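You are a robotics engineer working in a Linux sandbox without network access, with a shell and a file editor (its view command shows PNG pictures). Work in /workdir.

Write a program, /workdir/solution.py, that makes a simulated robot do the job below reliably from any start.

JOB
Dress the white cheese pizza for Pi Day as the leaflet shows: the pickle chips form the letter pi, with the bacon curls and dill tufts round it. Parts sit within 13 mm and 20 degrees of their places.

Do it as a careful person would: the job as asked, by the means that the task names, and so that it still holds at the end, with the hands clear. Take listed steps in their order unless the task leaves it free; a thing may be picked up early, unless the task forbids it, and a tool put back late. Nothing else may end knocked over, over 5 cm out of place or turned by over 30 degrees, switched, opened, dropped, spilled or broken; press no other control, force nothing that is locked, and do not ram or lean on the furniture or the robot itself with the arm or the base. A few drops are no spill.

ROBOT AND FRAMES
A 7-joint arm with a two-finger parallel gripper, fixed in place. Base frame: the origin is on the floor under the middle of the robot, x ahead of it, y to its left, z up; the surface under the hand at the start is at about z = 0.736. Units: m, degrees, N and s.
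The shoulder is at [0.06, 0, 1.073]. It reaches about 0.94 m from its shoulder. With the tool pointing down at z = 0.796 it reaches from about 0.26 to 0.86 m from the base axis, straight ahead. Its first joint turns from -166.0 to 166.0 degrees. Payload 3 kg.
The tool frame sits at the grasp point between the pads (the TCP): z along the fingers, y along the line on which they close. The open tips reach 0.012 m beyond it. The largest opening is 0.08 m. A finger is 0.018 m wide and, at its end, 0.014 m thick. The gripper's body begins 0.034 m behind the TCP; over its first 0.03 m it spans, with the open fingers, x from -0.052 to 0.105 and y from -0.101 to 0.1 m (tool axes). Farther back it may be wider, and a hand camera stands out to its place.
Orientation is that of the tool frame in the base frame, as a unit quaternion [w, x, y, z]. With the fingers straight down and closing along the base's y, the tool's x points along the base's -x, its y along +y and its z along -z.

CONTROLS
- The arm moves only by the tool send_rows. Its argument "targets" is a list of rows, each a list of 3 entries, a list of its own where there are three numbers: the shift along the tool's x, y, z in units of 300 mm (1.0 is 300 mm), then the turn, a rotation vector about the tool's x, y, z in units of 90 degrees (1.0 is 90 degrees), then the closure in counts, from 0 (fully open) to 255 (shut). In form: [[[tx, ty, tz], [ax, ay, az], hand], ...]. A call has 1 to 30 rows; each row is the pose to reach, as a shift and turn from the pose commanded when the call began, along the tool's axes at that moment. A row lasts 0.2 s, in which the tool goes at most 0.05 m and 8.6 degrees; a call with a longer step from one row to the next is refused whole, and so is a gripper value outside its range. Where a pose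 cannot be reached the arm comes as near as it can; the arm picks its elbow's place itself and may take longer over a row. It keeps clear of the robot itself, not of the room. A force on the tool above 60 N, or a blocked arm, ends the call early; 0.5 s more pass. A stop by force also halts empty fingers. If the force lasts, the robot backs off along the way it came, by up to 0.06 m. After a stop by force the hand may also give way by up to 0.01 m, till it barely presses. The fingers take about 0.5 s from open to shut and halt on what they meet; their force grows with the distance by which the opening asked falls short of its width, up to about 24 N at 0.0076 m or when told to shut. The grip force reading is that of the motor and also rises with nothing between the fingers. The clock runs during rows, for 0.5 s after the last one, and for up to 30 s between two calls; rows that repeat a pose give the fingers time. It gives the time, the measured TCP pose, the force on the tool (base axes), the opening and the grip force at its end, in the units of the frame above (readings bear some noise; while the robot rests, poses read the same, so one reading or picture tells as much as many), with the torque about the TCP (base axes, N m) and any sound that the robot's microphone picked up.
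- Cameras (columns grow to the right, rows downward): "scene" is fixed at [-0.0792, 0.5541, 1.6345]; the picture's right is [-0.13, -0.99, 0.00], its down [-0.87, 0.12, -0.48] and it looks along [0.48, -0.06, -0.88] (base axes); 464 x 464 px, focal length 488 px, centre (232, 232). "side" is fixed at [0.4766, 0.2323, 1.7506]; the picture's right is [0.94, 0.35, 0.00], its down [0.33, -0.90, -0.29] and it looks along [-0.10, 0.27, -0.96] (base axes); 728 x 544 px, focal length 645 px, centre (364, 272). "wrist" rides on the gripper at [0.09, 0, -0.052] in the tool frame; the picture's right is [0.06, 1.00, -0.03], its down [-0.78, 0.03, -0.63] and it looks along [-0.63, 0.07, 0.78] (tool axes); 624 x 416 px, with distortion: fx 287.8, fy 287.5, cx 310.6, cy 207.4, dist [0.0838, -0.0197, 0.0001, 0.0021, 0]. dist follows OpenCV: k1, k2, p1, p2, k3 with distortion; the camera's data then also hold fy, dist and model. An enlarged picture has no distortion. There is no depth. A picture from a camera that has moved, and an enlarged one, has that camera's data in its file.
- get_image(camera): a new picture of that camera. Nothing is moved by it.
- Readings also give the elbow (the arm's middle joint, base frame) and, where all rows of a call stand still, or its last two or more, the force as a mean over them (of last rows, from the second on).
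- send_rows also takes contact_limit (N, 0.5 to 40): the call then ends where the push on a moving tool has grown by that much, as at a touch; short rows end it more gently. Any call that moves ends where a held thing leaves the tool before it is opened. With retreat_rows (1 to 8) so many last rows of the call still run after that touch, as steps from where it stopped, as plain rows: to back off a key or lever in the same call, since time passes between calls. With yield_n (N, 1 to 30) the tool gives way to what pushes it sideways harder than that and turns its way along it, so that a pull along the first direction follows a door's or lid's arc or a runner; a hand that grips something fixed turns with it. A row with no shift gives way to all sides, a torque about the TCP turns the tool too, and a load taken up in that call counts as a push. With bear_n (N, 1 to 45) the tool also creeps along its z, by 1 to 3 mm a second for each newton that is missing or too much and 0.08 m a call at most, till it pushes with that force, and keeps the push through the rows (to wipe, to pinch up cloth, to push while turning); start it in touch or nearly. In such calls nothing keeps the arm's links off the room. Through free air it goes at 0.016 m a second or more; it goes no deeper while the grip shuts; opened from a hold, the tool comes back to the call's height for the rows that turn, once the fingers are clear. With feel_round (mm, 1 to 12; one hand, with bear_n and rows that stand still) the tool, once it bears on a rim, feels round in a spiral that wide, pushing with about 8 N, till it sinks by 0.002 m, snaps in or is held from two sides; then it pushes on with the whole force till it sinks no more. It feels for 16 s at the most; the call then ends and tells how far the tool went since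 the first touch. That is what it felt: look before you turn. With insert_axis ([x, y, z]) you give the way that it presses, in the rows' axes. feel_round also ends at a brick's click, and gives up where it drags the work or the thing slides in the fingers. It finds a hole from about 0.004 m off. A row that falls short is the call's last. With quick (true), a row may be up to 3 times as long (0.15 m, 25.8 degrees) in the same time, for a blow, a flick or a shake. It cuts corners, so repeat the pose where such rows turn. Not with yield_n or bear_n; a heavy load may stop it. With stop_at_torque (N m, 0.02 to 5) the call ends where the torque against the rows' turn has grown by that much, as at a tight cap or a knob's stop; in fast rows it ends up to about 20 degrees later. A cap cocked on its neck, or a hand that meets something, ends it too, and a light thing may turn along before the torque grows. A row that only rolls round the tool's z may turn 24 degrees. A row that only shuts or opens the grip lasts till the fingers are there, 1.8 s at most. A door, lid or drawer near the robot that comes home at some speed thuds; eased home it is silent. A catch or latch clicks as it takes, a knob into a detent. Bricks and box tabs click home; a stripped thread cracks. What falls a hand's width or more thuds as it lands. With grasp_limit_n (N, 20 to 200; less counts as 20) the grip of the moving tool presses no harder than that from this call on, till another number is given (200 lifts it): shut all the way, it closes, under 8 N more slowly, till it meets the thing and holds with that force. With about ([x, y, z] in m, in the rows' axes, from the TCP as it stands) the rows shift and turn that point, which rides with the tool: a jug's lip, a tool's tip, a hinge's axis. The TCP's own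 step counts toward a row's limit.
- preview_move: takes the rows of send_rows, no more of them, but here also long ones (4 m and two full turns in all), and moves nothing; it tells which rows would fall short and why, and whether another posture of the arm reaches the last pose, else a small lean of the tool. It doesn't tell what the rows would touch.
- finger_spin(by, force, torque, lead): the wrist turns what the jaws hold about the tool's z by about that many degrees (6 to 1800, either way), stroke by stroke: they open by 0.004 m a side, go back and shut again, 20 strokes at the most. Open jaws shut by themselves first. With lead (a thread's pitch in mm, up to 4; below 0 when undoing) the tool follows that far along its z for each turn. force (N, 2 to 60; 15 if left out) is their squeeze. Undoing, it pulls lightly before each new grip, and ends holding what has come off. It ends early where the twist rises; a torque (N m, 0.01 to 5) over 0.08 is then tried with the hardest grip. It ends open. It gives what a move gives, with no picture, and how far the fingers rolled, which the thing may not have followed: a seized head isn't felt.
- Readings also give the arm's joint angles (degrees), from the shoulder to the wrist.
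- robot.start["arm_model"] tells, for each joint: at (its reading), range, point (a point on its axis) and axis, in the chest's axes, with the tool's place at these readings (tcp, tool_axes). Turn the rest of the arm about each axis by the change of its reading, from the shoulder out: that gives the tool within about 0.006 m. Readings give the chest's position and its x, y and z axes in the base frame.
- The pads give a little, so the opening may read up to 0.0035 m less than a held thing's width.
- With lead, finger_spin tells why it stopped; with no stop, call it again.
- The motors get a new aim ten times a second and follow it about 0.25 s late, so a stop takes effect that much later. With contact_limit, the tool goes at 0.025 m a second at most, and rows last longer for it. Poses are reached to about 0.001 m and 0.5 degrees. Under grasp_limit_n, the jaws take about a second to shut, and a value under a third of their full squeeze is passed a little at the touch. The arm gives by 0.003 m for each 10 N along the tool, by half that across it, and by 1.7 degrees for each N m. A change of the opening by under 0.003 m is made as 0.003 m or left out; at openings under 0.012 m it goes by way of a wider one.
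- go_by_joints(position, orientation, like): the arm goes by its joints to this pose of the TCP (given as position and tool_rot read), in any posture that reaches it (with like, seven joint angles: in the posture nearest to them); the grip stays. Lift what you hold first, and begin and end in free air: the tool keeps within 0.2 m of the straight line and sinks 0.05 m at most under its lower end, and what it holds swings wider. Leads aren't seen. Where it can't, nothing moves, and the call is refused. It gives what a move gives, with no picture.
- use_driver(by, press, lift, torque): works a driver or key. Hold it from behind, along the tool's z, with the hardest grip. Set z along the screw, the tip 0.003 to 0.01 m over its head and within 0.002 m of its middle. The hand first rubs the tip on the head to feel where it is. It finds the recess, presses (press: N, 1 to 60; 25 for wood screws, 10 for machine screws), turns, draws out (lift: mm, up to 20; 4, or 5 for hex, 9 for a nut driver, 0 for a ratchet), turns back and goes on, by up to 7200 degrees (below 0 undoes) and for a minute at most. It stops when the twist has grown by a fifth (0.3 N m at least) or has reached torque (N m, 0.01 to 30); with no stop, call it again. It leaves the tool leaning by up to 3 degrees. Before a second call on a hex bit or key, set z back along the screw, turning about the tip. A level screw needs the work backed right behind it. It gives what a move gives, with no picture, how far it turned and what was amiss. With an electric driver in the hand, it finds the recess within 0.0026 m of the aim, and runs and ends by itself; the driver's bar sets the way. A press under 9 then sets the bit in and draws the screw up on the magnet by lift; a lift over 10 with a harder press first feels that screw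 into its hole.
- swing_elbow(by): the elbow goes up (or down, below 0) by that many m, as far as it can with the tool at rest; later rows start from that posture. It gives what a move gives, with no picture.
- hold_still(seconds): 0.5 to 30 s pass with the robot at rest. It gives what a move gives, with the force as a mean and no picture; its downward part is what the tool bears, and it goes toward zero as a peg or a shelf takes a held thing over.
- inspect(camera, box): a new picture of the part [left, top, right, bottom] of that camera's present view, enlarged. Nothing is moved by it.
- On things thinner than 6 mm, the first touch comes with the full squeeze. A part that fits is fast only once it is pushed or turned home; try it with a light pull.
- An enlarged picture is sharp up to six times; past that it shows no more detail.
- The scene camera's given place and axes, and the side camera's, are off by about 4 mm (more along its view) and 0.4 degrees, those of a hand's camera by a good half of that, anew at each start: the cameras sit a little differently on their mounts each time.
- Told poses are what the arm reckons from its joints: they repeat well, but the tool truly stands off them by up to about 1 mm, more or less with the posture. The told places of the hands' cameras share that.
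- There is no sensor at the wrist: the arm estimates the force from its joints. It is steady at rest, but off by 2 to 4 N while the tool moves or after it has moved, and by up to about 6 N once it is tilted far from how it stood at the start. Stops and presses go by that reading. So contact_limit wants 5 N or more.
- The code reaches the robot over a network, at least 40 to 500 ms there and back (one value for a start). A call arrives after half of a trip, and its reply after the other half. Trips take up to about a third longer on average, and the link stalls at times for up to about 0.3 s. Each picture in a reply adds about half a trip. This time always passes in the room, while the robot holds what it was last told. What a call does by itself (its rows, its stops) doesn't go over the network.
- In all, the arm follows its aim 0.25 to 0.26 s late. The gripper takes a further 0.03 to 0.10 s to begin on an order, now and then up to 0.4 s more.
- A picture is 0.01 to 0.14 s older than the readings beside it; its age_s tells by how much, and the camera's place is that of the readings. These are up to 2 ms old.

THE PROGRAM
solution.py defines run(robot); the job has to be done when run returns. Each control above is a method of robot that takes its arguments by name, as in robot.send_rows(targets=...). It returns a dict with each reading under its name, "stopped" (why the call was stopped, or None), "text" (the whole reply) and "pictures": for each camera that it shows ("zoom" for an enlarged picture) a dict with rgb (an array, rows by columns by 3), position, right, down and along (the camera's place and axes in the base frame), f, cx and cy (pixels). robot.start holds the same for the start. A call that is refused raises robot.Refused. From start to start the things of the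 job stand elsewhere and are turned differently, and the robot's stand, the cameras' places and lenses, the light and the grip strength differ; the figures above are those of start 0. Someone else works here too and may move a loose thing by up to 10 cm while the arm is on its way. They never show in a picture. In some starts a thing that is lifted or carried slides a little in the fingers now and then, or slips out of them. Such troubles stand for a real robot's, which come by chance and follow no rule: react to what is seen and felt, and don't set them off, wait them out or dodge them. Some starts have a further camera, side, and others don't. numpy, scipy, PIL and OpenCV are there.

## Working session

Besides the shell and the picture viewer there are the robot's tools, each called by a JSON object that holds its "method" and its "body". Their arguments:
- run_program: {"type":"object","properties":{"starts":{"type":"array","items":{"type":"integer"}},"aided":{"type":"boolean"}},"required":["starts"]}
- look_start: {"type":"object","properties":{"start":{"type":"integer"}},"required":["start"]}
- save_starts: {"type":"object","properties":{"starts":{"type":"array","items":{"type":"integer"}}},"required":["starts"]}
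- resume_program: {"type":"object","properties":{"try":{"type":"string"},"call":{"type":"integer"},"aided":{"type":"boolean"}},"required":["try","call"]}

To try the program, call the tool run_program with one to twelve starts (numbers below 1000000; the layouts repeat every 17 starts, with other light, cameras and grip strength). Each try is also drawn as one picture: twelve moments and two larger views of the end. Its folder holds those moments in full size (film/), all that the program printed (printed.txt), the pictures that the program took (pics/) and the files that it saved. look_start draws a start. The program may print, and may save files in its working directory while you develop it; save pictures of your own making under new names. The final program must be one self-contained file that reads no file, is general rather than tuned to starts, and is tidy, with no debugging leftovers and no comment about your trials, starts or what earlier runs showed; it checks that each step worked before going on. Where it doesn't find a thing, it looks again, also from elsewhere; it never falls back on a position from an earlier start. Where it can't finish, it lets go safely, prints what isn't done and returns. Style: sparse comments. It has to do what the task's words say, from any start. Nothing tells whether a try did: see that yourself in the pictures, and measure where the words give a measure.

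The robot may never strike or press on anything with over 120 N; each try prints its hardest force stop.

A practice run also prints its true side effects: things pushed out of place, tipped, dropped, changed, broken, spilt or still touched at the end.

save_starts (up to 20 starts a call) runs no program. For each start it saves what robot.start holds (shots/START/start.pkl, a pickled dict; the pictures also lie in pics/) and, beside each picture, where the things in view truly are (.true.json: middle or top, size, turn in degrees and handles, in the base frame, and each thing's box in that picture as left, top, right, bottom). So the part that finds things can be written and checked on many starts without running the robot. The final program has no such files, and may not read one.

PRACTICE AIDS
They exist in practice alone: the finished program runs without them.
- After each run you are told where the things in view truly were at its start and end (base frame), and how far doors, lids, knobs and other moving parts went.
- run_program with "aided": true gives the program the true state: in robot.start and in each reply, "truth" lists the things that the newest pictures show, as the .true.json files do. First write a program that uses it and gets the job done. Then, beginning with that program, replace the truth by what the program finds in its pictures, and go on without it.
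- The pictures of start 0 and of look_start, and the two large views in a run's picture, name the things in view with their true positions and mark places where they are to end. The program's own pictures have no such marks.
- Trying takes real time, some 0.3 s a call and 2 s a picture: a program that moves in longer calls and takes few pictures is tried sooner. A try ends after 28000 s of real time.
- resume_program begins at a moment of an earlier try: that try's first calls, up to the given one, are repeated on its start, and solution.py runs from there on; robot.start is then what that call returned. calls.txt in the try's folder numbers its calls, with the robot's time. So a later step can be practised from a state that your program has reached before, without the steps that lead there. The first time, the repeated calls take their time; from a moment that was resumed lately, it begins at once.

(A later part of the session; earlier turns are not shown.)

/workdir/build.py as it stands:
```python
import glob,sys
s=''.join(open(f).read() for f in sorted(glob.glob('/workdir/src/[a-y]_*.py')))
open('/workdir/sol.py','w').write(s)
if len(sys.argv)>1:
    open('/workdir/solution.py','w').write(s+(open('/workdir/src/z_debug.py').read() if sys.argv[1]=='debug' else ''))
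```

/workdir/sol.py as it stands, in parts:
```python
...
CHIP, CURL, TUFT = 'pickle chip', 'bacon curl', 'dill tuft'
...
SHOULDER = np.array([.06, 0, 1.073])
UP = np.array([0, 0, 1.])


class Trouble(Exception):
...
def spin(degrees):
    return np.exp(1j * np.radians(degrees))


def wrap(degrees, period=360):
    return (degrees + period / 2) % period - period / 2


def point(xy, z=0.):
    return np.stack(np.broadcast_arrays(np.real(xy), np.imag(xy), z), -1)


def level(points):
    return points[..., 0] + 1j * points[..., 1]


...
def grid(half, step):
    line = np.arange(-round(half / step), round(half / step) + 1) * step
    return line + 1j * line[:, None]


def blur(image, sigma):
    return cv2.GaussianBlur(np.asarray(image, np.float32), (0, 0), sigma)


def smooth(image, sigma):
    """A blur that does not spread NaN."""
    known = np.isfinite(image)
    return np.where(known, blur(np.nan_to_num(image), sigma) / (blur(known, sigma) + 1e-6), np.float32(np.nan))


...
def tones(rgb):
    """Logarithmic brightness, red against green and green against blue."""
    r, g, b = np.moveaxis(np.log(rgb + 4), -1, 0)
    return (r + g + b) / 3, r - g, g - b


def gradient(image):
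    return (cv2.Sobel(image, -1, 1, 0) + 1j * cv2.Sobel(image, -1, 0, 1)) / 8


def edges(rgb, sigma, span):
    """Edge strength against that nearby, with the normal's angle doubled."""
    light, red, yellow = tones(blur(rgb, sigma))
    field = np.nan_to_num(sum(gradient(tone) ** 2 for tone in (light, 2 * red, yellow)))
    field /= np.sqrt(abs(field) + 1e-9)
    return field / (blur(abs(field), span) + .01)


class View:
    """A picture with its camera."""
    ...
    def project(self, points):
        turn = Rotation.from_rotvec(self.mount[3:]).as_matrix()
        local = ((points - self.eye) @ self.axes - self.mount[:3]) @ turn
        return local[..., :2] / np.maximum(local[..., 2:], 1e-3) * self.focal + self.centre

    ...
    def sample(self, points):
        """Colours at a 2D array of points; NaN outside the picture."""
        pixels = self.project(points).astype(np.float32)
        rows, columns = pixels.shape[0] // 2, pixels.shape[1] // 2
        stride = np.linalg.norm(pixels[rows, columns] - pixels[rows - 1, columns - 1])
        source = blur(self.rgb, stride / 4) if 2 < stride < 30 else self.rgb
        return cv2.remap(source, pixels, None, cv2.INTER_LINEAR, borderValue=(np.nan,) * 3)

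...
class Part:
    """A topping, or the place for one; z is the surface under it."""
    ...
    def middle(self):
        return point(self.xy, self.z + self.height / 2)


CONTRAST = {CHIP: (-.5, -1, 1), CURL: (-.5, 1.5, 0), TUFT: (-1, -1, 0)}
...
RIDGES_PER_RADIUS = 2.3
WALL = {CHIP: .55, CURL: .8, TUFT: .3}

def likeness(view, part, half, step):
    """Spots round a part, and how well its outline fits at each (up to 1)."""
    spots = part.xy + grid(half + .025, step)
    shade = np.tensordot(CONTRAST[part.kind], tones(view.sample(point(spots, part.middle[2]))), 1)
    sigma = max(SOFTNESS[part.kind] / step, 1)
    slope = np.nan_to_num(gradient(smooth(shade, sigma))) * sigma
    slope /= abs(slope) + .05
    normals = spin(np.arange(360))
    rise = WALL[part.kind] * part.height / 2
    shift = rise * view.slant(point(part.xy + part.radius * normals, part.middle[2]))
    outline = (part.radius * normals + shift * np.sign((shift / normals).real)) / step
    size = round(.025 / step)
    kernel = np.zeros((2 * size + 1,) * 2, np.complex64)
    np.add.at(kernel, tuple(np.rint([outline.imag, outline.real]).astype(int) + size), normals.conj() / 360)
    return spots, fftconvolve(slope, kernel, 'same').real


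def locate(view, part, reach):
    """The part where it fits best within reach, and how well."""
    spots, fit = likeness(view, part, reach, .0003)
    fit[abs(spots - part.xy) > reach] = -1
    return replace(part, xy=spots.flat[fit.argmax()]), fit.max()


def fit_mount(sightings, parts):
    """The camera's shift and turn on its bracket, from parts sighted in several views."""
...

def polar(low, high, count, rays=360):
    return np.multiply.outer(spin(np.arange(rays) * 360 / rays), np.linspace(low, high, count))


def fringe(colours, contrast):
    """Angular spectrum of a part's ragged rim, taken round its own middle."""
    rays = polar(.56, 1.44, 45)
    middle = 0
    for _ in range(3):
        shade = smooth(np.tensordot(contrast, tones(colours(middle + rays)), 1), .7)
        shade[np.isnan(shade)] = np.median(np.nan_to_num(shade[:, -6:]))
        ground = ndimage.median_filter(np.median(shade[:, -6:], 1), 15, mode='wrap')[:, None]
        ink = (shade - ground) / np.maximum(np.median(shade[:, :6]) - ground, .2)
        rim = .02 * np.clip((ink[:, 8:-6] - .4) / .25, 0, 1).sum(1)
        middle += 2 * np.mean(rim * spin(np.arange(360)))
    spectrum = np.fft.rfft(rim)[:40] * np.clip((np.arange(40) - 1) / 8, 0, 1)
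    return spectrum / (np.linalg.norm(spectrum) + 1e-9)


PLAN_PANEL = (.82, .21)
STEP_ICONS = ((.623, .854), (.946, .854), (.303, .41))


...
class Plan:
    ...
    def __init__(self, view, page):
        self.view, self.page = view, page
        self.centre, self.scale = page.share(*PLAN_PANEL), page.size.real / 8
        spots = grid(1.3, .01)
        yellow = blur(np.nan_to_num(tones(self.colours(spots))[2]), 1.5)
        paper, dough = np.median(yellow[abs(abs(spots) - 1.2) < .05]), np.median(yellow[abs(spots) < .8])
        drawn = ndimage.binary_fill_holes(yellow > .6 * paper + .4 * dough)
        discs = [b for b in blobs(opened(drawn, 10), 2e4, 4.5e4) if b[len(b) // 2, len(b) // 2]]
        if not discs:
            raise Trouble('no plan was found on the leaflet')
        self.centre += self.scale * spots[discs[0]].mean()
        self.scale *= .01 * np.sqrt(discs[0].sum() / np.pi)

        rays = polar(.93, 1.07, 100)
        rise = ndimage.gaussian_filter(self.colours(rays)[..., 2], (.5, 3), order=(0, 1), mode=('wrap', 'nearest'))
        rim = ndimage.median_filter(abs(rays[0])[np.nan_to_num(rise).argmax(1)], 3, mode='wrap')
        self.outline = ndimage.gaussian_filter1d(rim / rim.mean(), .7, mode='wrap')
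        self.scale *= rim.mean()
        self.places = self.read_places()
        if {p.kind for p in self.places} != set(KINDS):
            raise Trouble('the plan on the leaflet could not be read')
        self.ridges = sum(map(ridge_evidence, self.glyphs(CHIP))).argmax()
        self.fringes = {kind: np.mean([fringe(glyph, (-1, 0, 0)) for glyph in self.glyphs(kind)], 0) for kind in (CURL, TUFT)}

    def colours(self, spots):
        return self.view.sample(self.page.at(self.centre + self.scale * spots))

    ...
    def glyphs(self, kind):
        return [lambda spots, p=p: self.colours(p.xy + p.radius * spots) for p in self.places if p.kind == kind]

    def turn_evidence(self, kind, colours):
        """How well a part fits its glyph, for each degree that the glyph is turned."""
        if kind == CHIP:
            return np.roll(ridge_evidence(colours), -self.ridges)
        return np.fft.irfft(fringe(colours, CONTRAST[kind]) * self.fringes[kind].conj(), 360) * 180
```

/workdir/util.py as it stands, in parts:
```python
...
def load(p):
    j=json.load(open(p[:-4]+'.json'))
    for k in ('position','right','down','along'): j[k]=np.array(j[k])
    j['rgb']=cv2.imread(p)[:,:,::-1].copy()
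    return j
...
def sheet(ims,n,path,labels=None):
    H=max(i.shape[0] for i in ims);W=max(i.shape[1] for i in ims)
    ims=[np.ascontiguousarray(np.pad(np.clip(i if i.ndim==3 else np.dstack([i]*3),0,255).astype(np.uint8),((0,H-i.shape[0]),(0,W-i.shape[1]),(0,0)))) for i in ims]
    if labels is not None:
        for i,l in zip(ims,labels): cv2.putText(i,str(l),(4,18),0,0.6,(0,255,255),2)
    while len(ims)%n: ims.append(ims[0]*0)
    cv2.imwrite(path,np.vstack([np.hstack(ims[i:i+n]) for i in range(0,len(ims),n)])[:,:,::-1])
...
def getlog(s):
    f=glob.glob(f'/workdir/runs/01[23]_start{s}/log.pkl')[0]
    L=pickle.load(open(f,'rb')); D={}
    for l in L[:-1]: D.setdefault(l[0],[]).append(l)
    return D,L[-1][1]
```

```bash
cd /workdir && cat > t10.py <<'E'
import util,time,pickle,numpy as np,itertools
from sol import *
M=pickle.load(open('mounts.pkl','rb'));PL=pickle.load(open('plans.pkl','rb'));S=[]
def crop(f):
    im=f(grid(1.8,.015))
    def c(g):
        g=g/.015+120+120j
        return cv2.remap(im,g.real.astype(np.float32),g.imag.astype(np.float32),cv2.INTER_LINEAR,borderValue=(np.nan,)*3)
    return c
for s in range(17,33):
    D,info=util.getlog(s);t=info['truth'];zb=info['zb'];pl=PL[s]
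    R=t[0]['size'][0]/2/.094
    for l in D['down']:
        v=View(l[1]);v.mount=M[s];X=l[4]
        tr=[x for x in t if np.allclose(x['centre'],X)]
        k=CURL if tr else TUFT
        r=np.mean([q.radius for q in pl.places if q.kind==k])*R
        p,q=locate(v,Part(k,complex(level(X)),zb,r),.02)
        c=crop(lambda g:v.sample(point(p.xy+p.radius*g,zb+p.height*(.9 if tr else .5))))
        if np.isfinite(c(polar(1.15,1.2,2))).all(): S.append((s,k,c,tr[0]['yaw'] if tr else None))
def fr(colours,contrast,lo,w,N,k0):
    rays = polar(.56, 1.44, 45)
    middle = 0
    for _ in range(3):
        shade = smooth(np.tensordot(contrast, tones(colours(middle + rays)), 1), .7)
        shade[np.isnan(shade)] = np.median(np.nan_to_num(shade[:, -6:]))
        ground = ndimage.median_filter(np.median(shade[:, -6:], 1), 15, mode='wrap')[:, None]
        ink = (shade - ground) / np.maximum(np.median(shade[:, :6]) - ground, .2)
        rim = .02 * np.clip((ink[:, 8:-6] - lo) / w, 0, 1).sum(1)
        middle += 2 * np.mean(rim * spin(np.arange(360)))
    spectrum = np.fft.rfft(rim)[:N] * np.clip((np.arange(N) - 1) / k0, 0, 1)
    return spectrum / (np.linalg.norm(spectrum) + 1e-9)
for kind,cs in ((CURL,[(0,1,1),(-.2,1,1),(-.5,1,1),(-.2,1,.7)]),(TUFT,[(-1,-1,0),(-.5,-1,.5),(-.2,-1,1),(-1,-1,1)])):
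  G={}
  for con,(lo,w),(N,k0) in itertools.product(cs,((.25,.2),(.4,.25)),((40,8),(50,25))):
    ok=[];mg=[];ref=None
    for s,k,c,y in S:
        if k!=kind: continue
        if (s,lo,N) not in G: G[s,lo,N]=np.mean([fr(g,(-1,0,0),lo,w,N,k0) for g in PL[s].glyphs(k)],0)
        f=fr(c,con,lo,w,N,k0)
        e=np.fft.irfft(f*G[s,lo,N].conj(),360)*180;a=e.argmax();sec=e[abs(wrap(np.arange(360)-a))>15].max()
        if y is None:
            f=fr(c,con,lo,w,90,25)
            if ref is None: ref=f
            y=np.fft.irfft(f*ref.conj(),360).argmax()
        ok.append(wrap(a-y));mg.append(e.max()-sec)
    ok=np.array(ok);m=0 if kind==CURL else np.median(ok)
    print(kind[0],con,lo,N,(abs(wrap(ok-m))<8).sum(),len(ok),np.round([np.min(mg),np.median(mg)],2))
E
python t10.py
```

```text
b (0, 1, 1) 0.25 40 35 36 [0.14 0.42]
b (0, 1, 1) 0.25 50 35 36 [0.05 0.26]
b (0, 1, 1) 0.4 40 34 36 [0.02 0.29]
b (0, 1, 1) 0.4 50 35 36 [0.02 0.21]
b (-0.2, 1, 1) 0.25 40 34 36 [0.01 0.35]
b (-0.2, 1, 1) 0.25 50 32 36 [0.01 0.18]
b (-0.2, 1, 1) 0.4 40 34 36 [0.   0.25]
b (-0.2, 1, 1) 0.4 50 34 36 [0.02 0.18]
b (-0.5, 1, 1) 0.25 40 29 36 [0.04 0.31]
b (-0.5, 1, 1) 0.25 50 27 36 [0.02 0.17]
b (-0.5, 1, 1) 0.4 40 32 36 [0.04 0.23]
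b (-0.5, 1, 1) 0.4 50 29 36 [0.01 0.15]
b (-0.2, 1, 0.7) 0.25 40 33 36 [0.   0.38]
b (-0.2, 1, 0.7) 0.25 50 30 36 [0.01 0.23]
b (-0.2, 1, 0.7) 0.4 40 32 36 [0.   0.29]
b (-0.2, 1, 0.7) 0.4 50 33 36 [0.01 0.2 ]
d (-1, -1, 0) 0.25 40 7 24 [0.01 0.21]
d (-1, -1, 0) 0.25 50 8 24 [0.01 0.17]
d (-1, -1, 0) 0.4 40 0 24 [0.01 0.22]
d (-1, -1, 0) 0.4 50 11 24 [0.   0.12]
d (-0.5, -1, 0.5) 0.25 40 7 24 [0.08 0.25]
d (-0.5, -1, 0.5) 0.25 50 7 24 [0.   0.21]
d (-0.5, -1, 0.5) 0.4 40 10 24 [0.05 0.22]
d (-0.5, -1, 0.5) 0.4 50 12 24 [0.   0.16]
d (-0.2, -1, 1) 0.25 40 0 24 [0.11 0.24]
d (-0.2, -1, 1) 0.25 50 0 24 [0.03 0.23]
d (-0.2, -1, 1) 0.4 40 9 24 [0.1 0.2]
d (-0.2, -1, 1) 0.4 50 9 24 [0.01 0.18]
d (-1, -1, 1) 0.25 40 7 24 [0.01 0.21]
d (-1, -1, 1) 0.25 50 0 24 [0.01 0.18]
d (-1, -1, 1) 0.4 40 0 24 [0.03 0.23]
d (-1, -1, 1) 0.4 50 3 24 [0.   0.15]
```

```bash
cd /workdir && python - <<'E'
exec(open('t10.py').read().split("for kind,cs")[0])
ims=[PL[31].glyphs(TUFT)[0](grid(1.4,.014))[::-1]*1.5];lab=['']
for s,k,c,y in S:
    G=np.mean([fr(g,(-1,0,0),.25,.2,40,8) for g in PL[s].glyphs(k)],0)
    f=fr(c,(0,1,1) if k==CURL else (-.2,-1,1),.25,.2,40,8)
    e=np.fft.irfft(f*G.conj(),360)*180;a=e.argmax();sec=e[abs(wrap(np.arange(360)-a))>15].max()
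    if k==TUFT or abs(wrap(a-y))>8:
        im=c(grid(1.4,.014)*spin(a));ims.append(np.nan_to_num(np.sqrt(im/np.nanpercentile(im,98))*255)[::-1]);lab.append(f'{s} {e.max():.2f} {sec:.2f}')
util.sheet(ims,7,'v/a.png',lab)
E
```

```text
(no output)
```

View /workdir/v/a.png

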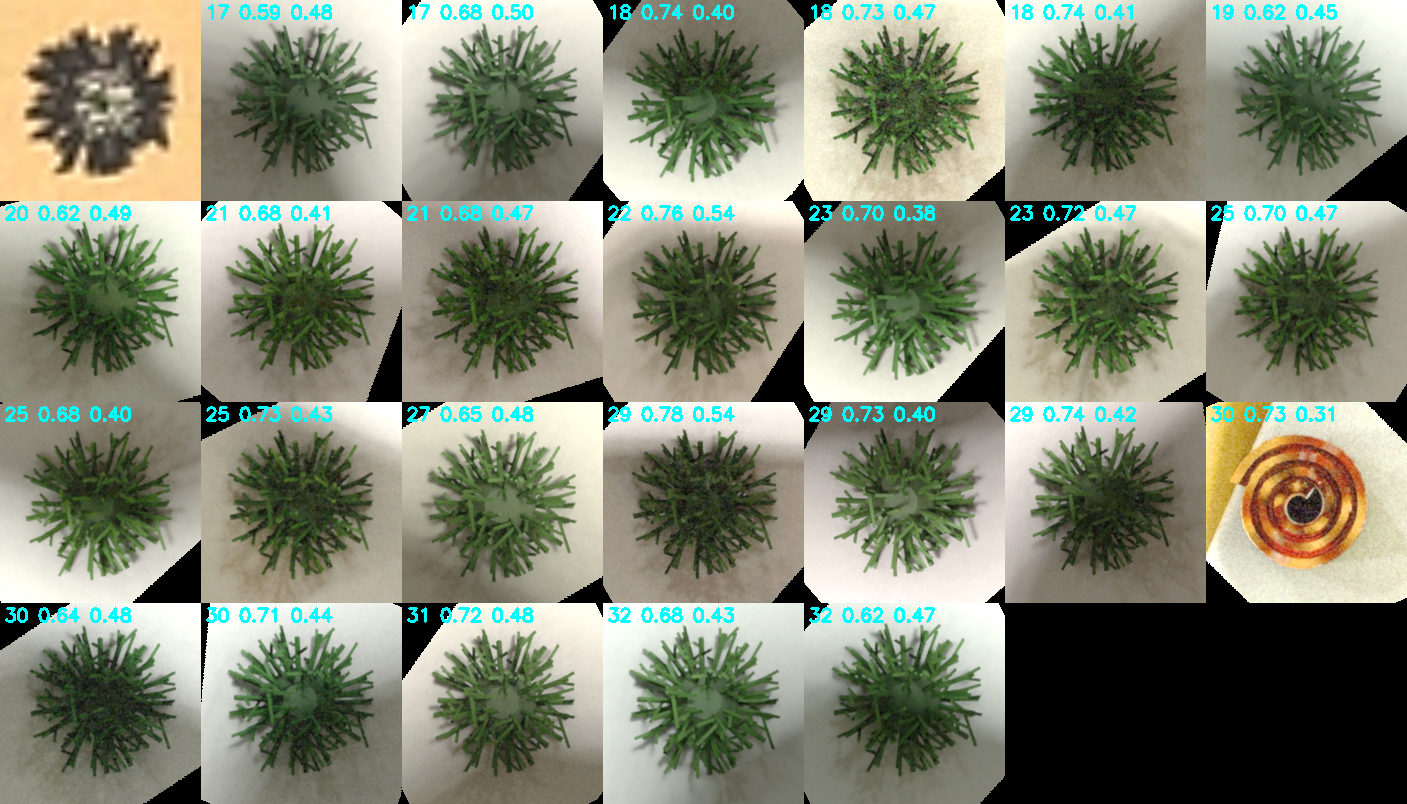

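```bash
cd /workdir && python - <<'E'
s=open('/workdir/src/c_parts.py').read()
s=s[:s.index("def fringe")]+'''def fringe(colours, contrast):
    """Angular spectrum of a part's ragged rim, taken round its own middle."""
    rays = polar(np.linspace(.56, 1.44, 45))
    middle = 0
    for _ in range(3):
        shade = smooth(np.tensordot(contrast, tones(colours(middle + rays)), 1), .7)
        body = np.median(np.nan_to_num(shade[:, :6]))
        shade = np.nan_to_num(shade, nan=body)
        ground = ndimage.median_filter(np.median(shade[:, -6:], 1), 15, mode='wrap')[:, None]
        ink = (shade - ground) / np.maximum(body - ground, .2)
        rim = .02 * np.clip((ink[:, 8:-6] - .25) / .2, 0, 1).sum(1)
        clear = ndimage.minimum_filter1d(body - ground[:, 0], 31, mode='wrap') > .5 * np.median(body - ground)
        if clear.any():
            rim = np.interp(DEGREES, DEGREES[clear], rim[clear], period=360)
        middle += 2 * np.mean(rim * spin(DEGREES))
    spectrum = np.fft.rfft(rim)[:40] * np.clip((np.arange(40) - 1) / 8, 0, 1)
    return spectrum / (np.linalg.norm(spectrum) + 1e-9)
'''
a=s.index("def polar");b=s.index("def fringe")
s=s[:a]+s[b:]
s=s.replace("WALL = {CHIP: .55, CURL: .8, TUFT: .3}","WALL = {CHIP: (.22, .78), CURL: (.1, .9), TUFT: (.1, .45)}\nRIM_CONTRAST = {CURL: (0, 1, 1), TUFT: (-.3, -1, .8)}")
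s=s.replace("return point(self.xy, self.z + self.height / 2)","return point(self.xy, self.z + self.height * np.mean(WALL[self.kind]))").replace("rise = WALL[part.kind] * part.height / 2","rise = np.ptp(WALL[part.kind]) * part.height / 2").replace("spin(np.arange(360))","spin(DEGREES)")
open('/workdir/src/c_parts.py','w').write(s)
s=open('/workdir/src/d_plan.py').read()
s=s.replace("fringe(colours, CONTRAST[kind])","fringe(colours, RIM_CONTRAST[kind])").replace("polar(.93, 1.07, 100)","polar(np.linspace(.93, 1.07, 100))")
open('/workdir/src/d_plan.py','w').write(s)
s=open('/workdir/src/a_core.py').read()
s=s.replace("UP = np.array([0, 0, 1.])\n","UP = np.array([0, 0, 1.])\nDEGREES = np.arange(360)\n").replace('''def blur(''','''def polar(radii):
    return np.multiply.outer(spin(DEGREES), radii)


def remap(image, pixels, outside=0):
    maps = pixels.real.astype(np.float32), pixels.imag.astype(np.float32)
    return cv2.remap(image, *maps, cv2.INTER_LINEAR, borderValue=(outside,) * 3)


def blur(''')
open('/workdir/src/a_core.py','w').write(s)
E
cat > src/e_pizza.py <<'E'


@dataclass
class Pizza:
    """z is the height of the cheese."""
    xy: complex
    z: float
    radius: float = .14
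    turn: float = 0.

    def at(self, spots):
        return self.xy + self.radius * spin(self.turn) * spots

    def within(self, xy):
        return (xy - self.xy) / (self.radius * spin(self.turn))


def find_pizza(view, z):
    """The middle of the best pale disc in a brown ring, and its score."""
    step = .005
    spots = grid(1, step)
    _, red, yellow = tones(view.sample(point(spots, z)))
    slope = np.nan_to_num(gradient(blur(red + yellow, 1)))
    slope /= abs(slope) + .02
    normals = spin(np.arange(48) * 7.5)
    votes = [np.maximum((slope / n).real - 1.5 * abs((slope / n).imag), 0) for n in normals]
    score = np.max([sum(np.roll(v, (-round(r * n.imag), -round(r * n.real)), (0, 1)) for v, n in zip(votes, normals))
                    for r in np.arange(.093, .135, step) / step], 0) / len(normals)
    return spots.flat[score.argmax()], score.max()


def fit_pizza(view, pizza, outline):
    """Lays the leaflet's crust outline on a view from above; gives the pizza and its lead over other turns."""
    step, growth = .0007, .004
    spots = grid(.19, step)
    field = edges(view.sample(point(pizza.xy + spots, pizza.z)), 1, 4)
    field = np.dstack([field.real, field.imag]).astype(np.float32)
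    radii = .115 * np.exp(growth * np.arange(96))
    rays = (polar(radii) - spots[0, 0]) / step
    curve = outline * spin(DEGREES)
    normals = np.angle((np.roll(curve, -1) - np.roll(curve, 1)) / (1j * curve))
    offsets = wrap(np.arange(96), 96) - np.log(outline)[:, None] / growth
    pattern = np.fft.fft2(np.maximum(1 - abs(offsets), 0) * np.exp(2j * normals)[:, None]).conj() / 360

    def scores(shift):
        seen = level(remap(field, rays + shift / step)) * spin(-2 * DEGREES)[:, None]
        return np.fft.ifft2(np.fft.fft2(seen) * pattern).real[:, 12:-12]

    shift = 0
    for half, pitch in ((.012, .0012), (.0012, .0003)):
        shift = max((shift + grid(half, pitch)).flat, key=lambda s: scores(s).max())
    score = scores(shift)
    turn, size = np.unravel_index(score.argmax(), score.shape)
    lead = score.max() / score[abs(wrap(DEGREES - turn)) > 8].max()
    return Pizza(pizza.xy + shift, pizza.z, radii[size + 12], float(turn)), lead


def freckles(view, spots, z):
    """The browned specks of the cheese, free of light and shade."""
    _, red, yellow = tones(view.sample(point(spots, z)))
    step = abs(spots[0, 1] - spots[0, 0])
    detail = np.nan_to_num(smooth(red + yellow, .0008 / step) - smooth(red + yellow, .004 / step))
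    return np.clip(detail, -.1, .1)


def cheese_height(first, second, pizza):
    """The height at which two views of the cheese agree, and how well."""
    spots = pizza.xy + grid(.055, .0007)
    heights = pizza.z + np.arange(-.012, .012, .0003)
    fits = [np.corrcoef(freckles(first, spots, z).flat, freckles(second, spots, z).flat)[0, 1] for z in heights]
    return heights[np.argmax(fits)], max(fits)
E
python build.py; python t7.py > /dev/null;  cat > t4.py <<'E'
import util,time,pickle,numpy as np,sol
from sol import *
np.set_printoptions(precision=2,suppress=True,linewidth=200)
M={};PL=pickle.load(open('plans.pkl','rb'));PZ={}
for s in range(17,33):
    D,info=util.getlog(s); t=info['truth'];zb=info['zb'];t0=time.time()
    top=View(D['top'][0][1]);xy,sc=find_pizza(top,zb+.02)
    pz,lead=fit_pizza(top,Pizza(xy,zb+.02),PL[s].outline);t1=time.time()-t0
    parts=[Part(CHIP,complex(*x['centre'][:2]),zb,pz.radius*.0935,x['yaw']) for x in t if x['name']==CHIP]
    V=[View(l[1]) for k in ('farp','midp','cal') for l in D[k]]
    for reach in (.014,.004):
        S={p:[] for p in parts}
        for v in V:
            for p in parts:
                f,c=locate(v,p,reach)
                if c>.5: S[p].append((v,v.project(f.middle)))
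        m=fit_mount(S,parts);M[s]=m
        for v in V: v.mount=m
    def W(k,i=0):
        v=View(D[k][i][1]);v.mount=m;return v
    pz,lead=fit_pizza(W('top'),Pizza(xy,info['zc']),PL[s].outline);PZ[s]=pz
    H=[cheese_height(a,b,pz) for a,b in ((W('top'),W('overz')),(W('mid'),W('mid',1)),(W('near',0),W('near',2)),(W('near',1),W('near',2)))]
    print(s,(m*1e3).round(1),f'{sc:.2f} off {abs(xy-pz.xy)*1e3:.1f} lead {lead:.2f} turn {pz.turn} R {pz.radius:.4f} D {t[0]["size"][0]} {pz.radius*.191*1e3:.1f} curl {t[-1]["size"][0]} {pz.radius*.1625*1e3:.1f}',(np.array(H)[:,0]-info['zc'])*1e3,np.array(H)[:,1],round(t1,1),flush=True)
pickle.dump(M,open('mounts.pkl','wb'));pickle.dump(PZ,open('pizzas.pkl','wb'))
E
time python t4.py
```

```text
17 [-1.3  0.8 -8.2  1.2 -1.7 -6. ] 0.60 off 3.4 lead 1.27 turn 324.0 R 0.1450 D 0.027 27.7 curl 0.023 23.6 [-2.4 -0.9 -1.5 -1.8] [0.62 0.93 0.9  0.91] 0.5
18 [ 2.8 -1.5 -0.6  1.2  0.3  0.9] 0.58 off 7.0 lead 1.33 turn 264.0 R 0.1433 D 0.026 27.4 curl 0.022 23.3 [ 0.   0.  -0.9 -0.9] [0.64 0.94 0.79 0.8 ] 0.5
19 [ 1.1 -1.5 -3.9 -1.9  0.6  0.2] 0.64 off 3.5 lead 1.36 turn 355.0 R 0.1450 D 0.027 27.7 curl 0.023 23.6 [-3.  -1.2 -1.2 -1.8] [0.63 0.97 0.9  0.92] 0.5
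20 [-0.4  1.   3.4  1.2 -1.5 -0.9] 0.61 off 2.0 lead 1.40 turn 331.0 R 0.1427 D 0.026 27.3 curl 0.022 23.2 [-3.  -1.2 -0.3 -0.3] [0.71 0.94 0.81 0.81] 0.5
21 [ 1.9 -2.8 -1.9 -7.1  1.8 -0.4] 0.62 off 3.6 lead 1.29 turn 262.0 R 0.1377 D 0.025 26.3 curl 0.022 22.4 [ 0.9 -0.9 -0.6 -1.2] [0.76 0.96 0.86 0.81] 0.4
22 [ 1.4  0.5  1.4  0.4 -1.7  0.7] 0.61 off 1.3 lead 1.02 turn 345.0 R 0.1546 D 0.028 29.5 curl 0.024 25.1 [-0.6  0.  -0.3 -0.6] [0.7  0.95 0.88 0.88] 0.5
23 [-0.2 -1.8  4.7 -5.  -0.7  3.3] 0.58 off 1.7 lead 1.41 turn 309.0 R 0.1565 D 0.029 29.9 curl 0.025 25.4 [-0.3  0.6  0.3 -0.3] [0.6  0.86 0.8  0.8 ] 0.4
24 [ 0.7 -0.1 -2.  -1.8 -0.6 -5.8] 0.63 off 3.6 lead 1.02 turn 37.0 R 0.1503 D 0.027 28.7 curl 0.023 24.4 [ 0.   0.3 -0.3 -0.6] [0.72 0.96 0.76 0.75] 0.4
25 [ 1.9 -0.5  1.2  1.1  0.7  4.3] 0.60 off 3.7 lead 1.12 turn 283.0 R 0.1393 D 0.026 26.6 curl 0.022 22.6 [ 0.9  0.  -0.9 -1.5] [0.66 0.95 0.85 0.8 ] 0.4
26 [ 0.1  0.6  2.  -0.9 -0.8  1.8] 0.68 off 3.2 lead 1.19 turn 251.0 R 0.1377 D 0.025 26.3 curl 0.022 22.4 [ 1.5  0.9 -0.9 -1.5] [0.65 0.9  0.84 0.85] 0.4
27 [-1.4 -1.3 -5.1  1.3  2.6 -0.6] 0.63 off 8.0 lead 1.05 turn 337.0 R 0.1584 D 0.028 30.2 curl 0.024 25.7 [-2.7 -0.9 -0.9 -0.6] [0.56 0.94 0.73 0.71] 0.4
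28 [ 1.9  0.9 -2.8 -3.3  2.3 -1.5] 0.67 off 6.2 lead 1.07 turn 27.0 R 0.1480 D 0.027 28.3 curl 0.023 24.0 [ 0.3 -0.3 -1.5 -1.8] [0.73 0.91 0.81 0.83] 0.5
29 [ 1.4 -1.   0.2 -2.   0.8  3.6] 0.64 off 3.8 lead 1.37 turn 9.0 R 0.1388 D 0.026 26.5 curl 0.022 22.6 [ 1.2 -0.9 -1.2 -1.2] [0.71 0.96 0.85 0.87] 0.5
30 [-2.7 -1.4  1.5 -0.6  3.6 -5.7] 0.61 off 4.2 lead 1.38 turn 324.0 R 0.1552 D 0.029 29.6 curl 0.024 25.2 [-3.6  0.3 -0.3  0. ] [0.61 0.95 0.7  0.73] 0.5
31 [ 2.1 -2.3  3.9  1.2  0.7 -1.4] 0.61 off 4.1 lead 1.03 turn 60.0 R 0.1456 D 0.026 27.8 curl 0.022 23.7 [ 0.  -0.3  0.  -0.3] [0.65 0.97 0.81 0.75] 0.5
32 [ 0.3 -1.1 -4.4 -7.6  5.9  1.1] 0.59 off 3.2 lead 1.17 turn 356.0 R 0.1382 D 0.025 26.4 curl 0.022 22.5 [-0.3  0.  -1.2 -1.5] [0.71 0.97 0.85 0.85] 0.5
real	0m44.106s
user	0m44.041s
sys	0m0.340s
```

```bash
cd /workdir && cat > t11.py <<'E'
import util,time,pickle,numpy as np,sol
from sol import *
M=pickle.load(open('mounts.pkl','rb'));PL=pickle.load(open('plans.pkl','rb'));PZ=pickle.load(open('pizzas.pkl','rb'))
ims=[]
for s in (22,24,27,28,31,25):
    D,info=util.getlog(s);v=View(D['top'][0][1]);v.mount=M[s];pz=PZ[s]
    g=np.multiply.outer(np.linspace(.165,.115,110),spin(np.arange(1440)/4))
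    im=v.sample(point(pz.xy+g,pz.z));im=np.nan_to_num(im);im=im/(blur(im.mean(2),15)[...,None]+3)*110
    im=np.clip(im,0,255).astype(np.uint8)
    for a in range(0,360,2): im[int((.165-pz.radius*PL[s].outline[a])/.05*109),int((a+pz.turn)%360*4)]=(0,255,255)
    ims.append(im)
util.sheet(ims,1,'v/a.png',(22,24,27,28,31,25))
E
python t11.py
```

```text
(no output)
```

View /workdir/v/a.png

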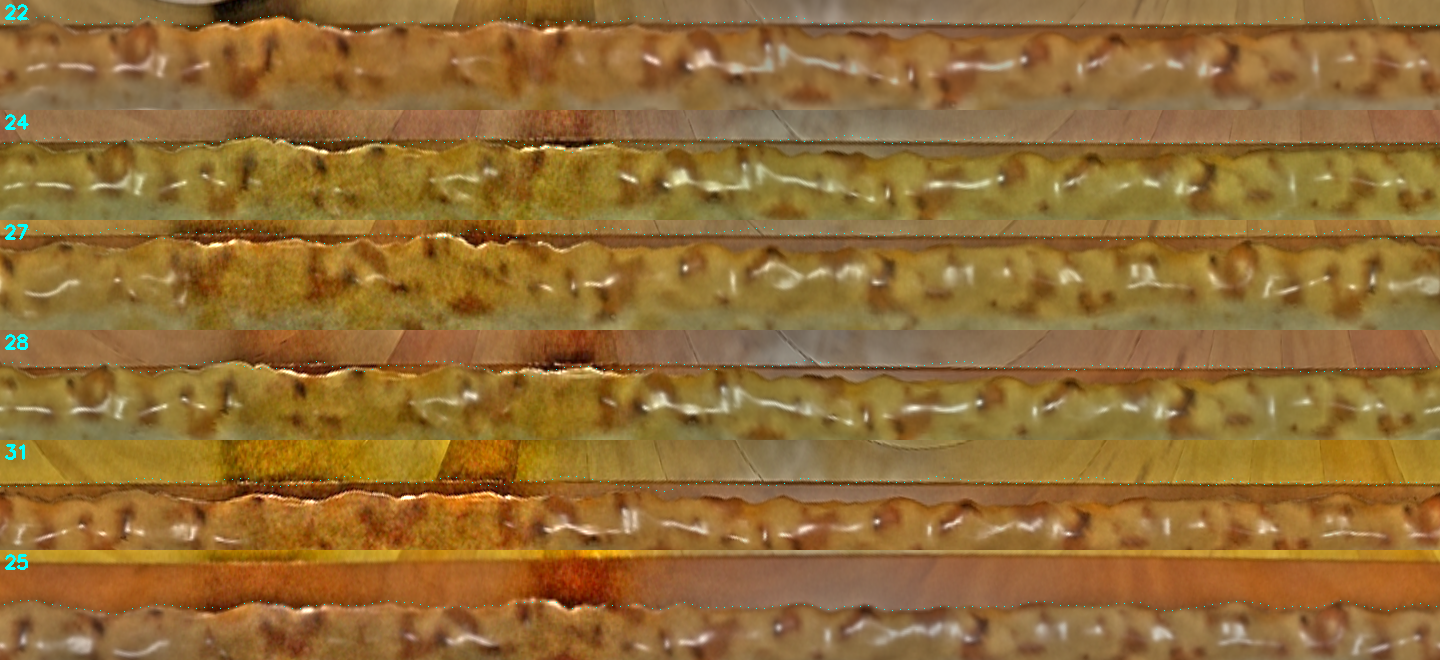

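```bash
cd /workdir && cat > t12.py <<'E'
import util,time,pickle,numpy as np,sol,inspect,sys
from sol import *
M=pickle.load(open('mounts.pkl','rb'));PL=pickle.load(open('plans.pkl','rb'))
S=[]
for s in range(17,33):
    D,info=util.getlog(s);v=View(D['top'][0][1]);v.mount=M[s]
    S.append((s,v,Pizza(find_pizza(v,info['zc'])[0],info['zc'])))
src=inspect.getsource(sol.fit_pizza)
for k,sig,span,gain in ((4,1,4,2),(8,1,4,2),(16,1,4,2),(8,.6,4,2),(8,.6,2.5,2),(8,.6,4,4),(8,.6,4,6)):
    exec(src.replace(".conj() / 360",f".conj() / 360*(1-np.exp(-(wrap(DEGREES)/{k})**2))[:,None]").replace("), 1, 4)",f"), {sig}, {span})").replace("np.exp(2j * normals)",f"(1+{gain}j*normals)"))
    R=[fit_pizza(v,p,PL[s].outline) for s,v,p in S]
    print(k,sig,span,gain,' '.join(f'{p.turn:.0f}:{l:.2f}' for p,l in R),flush=True)
print(' '.join(f'{p.radius*1e3:.1f}' for p,l in R))
pickle.dump({s[0]:r[0] for s,r in zip(S,R)},open('pizzas.pkl','wb'))
E
python t12.py
```

```text
4 1 4 2 324:2.61 264:3.27 355:2.84 331:3.24 262:3.84 345:1.83 309:3.55 339:2.35 283:2.41 251:3.63 260:2.80 333:2.22 9:3.18 325:2.96 308:3.37 356:3.34
8 1 4 2 324:2.49 264:3.10 355:2.68 331:3.05 262:3.50 345:1.70 309:3.39 339:2.20 283:2.40 251:3.56 260:2.75 334:2.72 9:3.04 325:2.88 308:3.30 356:3.14
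16 1 4 2 324:2.40 264:2.93 355:2.57 331:2.84 262:3.37 345:1.75 309:3.32 339:1.92 283:2.47 251:3.45 260:2.80 334:2.46 9:2.78 325:2.78 308:3.19 356:2.92
8 0.6 4 2 324:2.58 264:3.20 355:2.97 331:3.21 262:3.75 345:1.82 309:3.49 339:1.96 283:2.36 251:3.43 260:2.74 333:2.42 9:3.40 325:2.78 308:3.28 356:3.15
8 0.6 2.5 2 324:2.31 264:3.10 355:3.01 331:2.82 262:3.68 345:2.09 309:3.43 339:1.87 283:2.31 251:3.27 260:2.74 333:2.24 9:3.37 325:2.53 308:3.11 356:3.21
8 0.6 4 4 324:2.52 264:3.35 355:2.98 331:3.17 262:3.94 345:1.86 309:3.34 339:2.05 283:2.59 251:3.54 260:2.87 333:2.55 9:3.27 325:2.73 308:3.60 356:3.07
8 0.6 4 6 324:2.49 264:3.27 355:2.99 331:3.14 262:3.66 345:1.88 309:3.18 339:2.11 283:2.80 251:3.53 260:3.04 333:2.64 9:3.18 325:2.69 308:3.40 356:3.02
144.4 143.3 145.0 142.7 137.7 151.6 156.5 147.4 139.3 137.7 154.0 145.0 138.8 155.2 138.8 138.2
```

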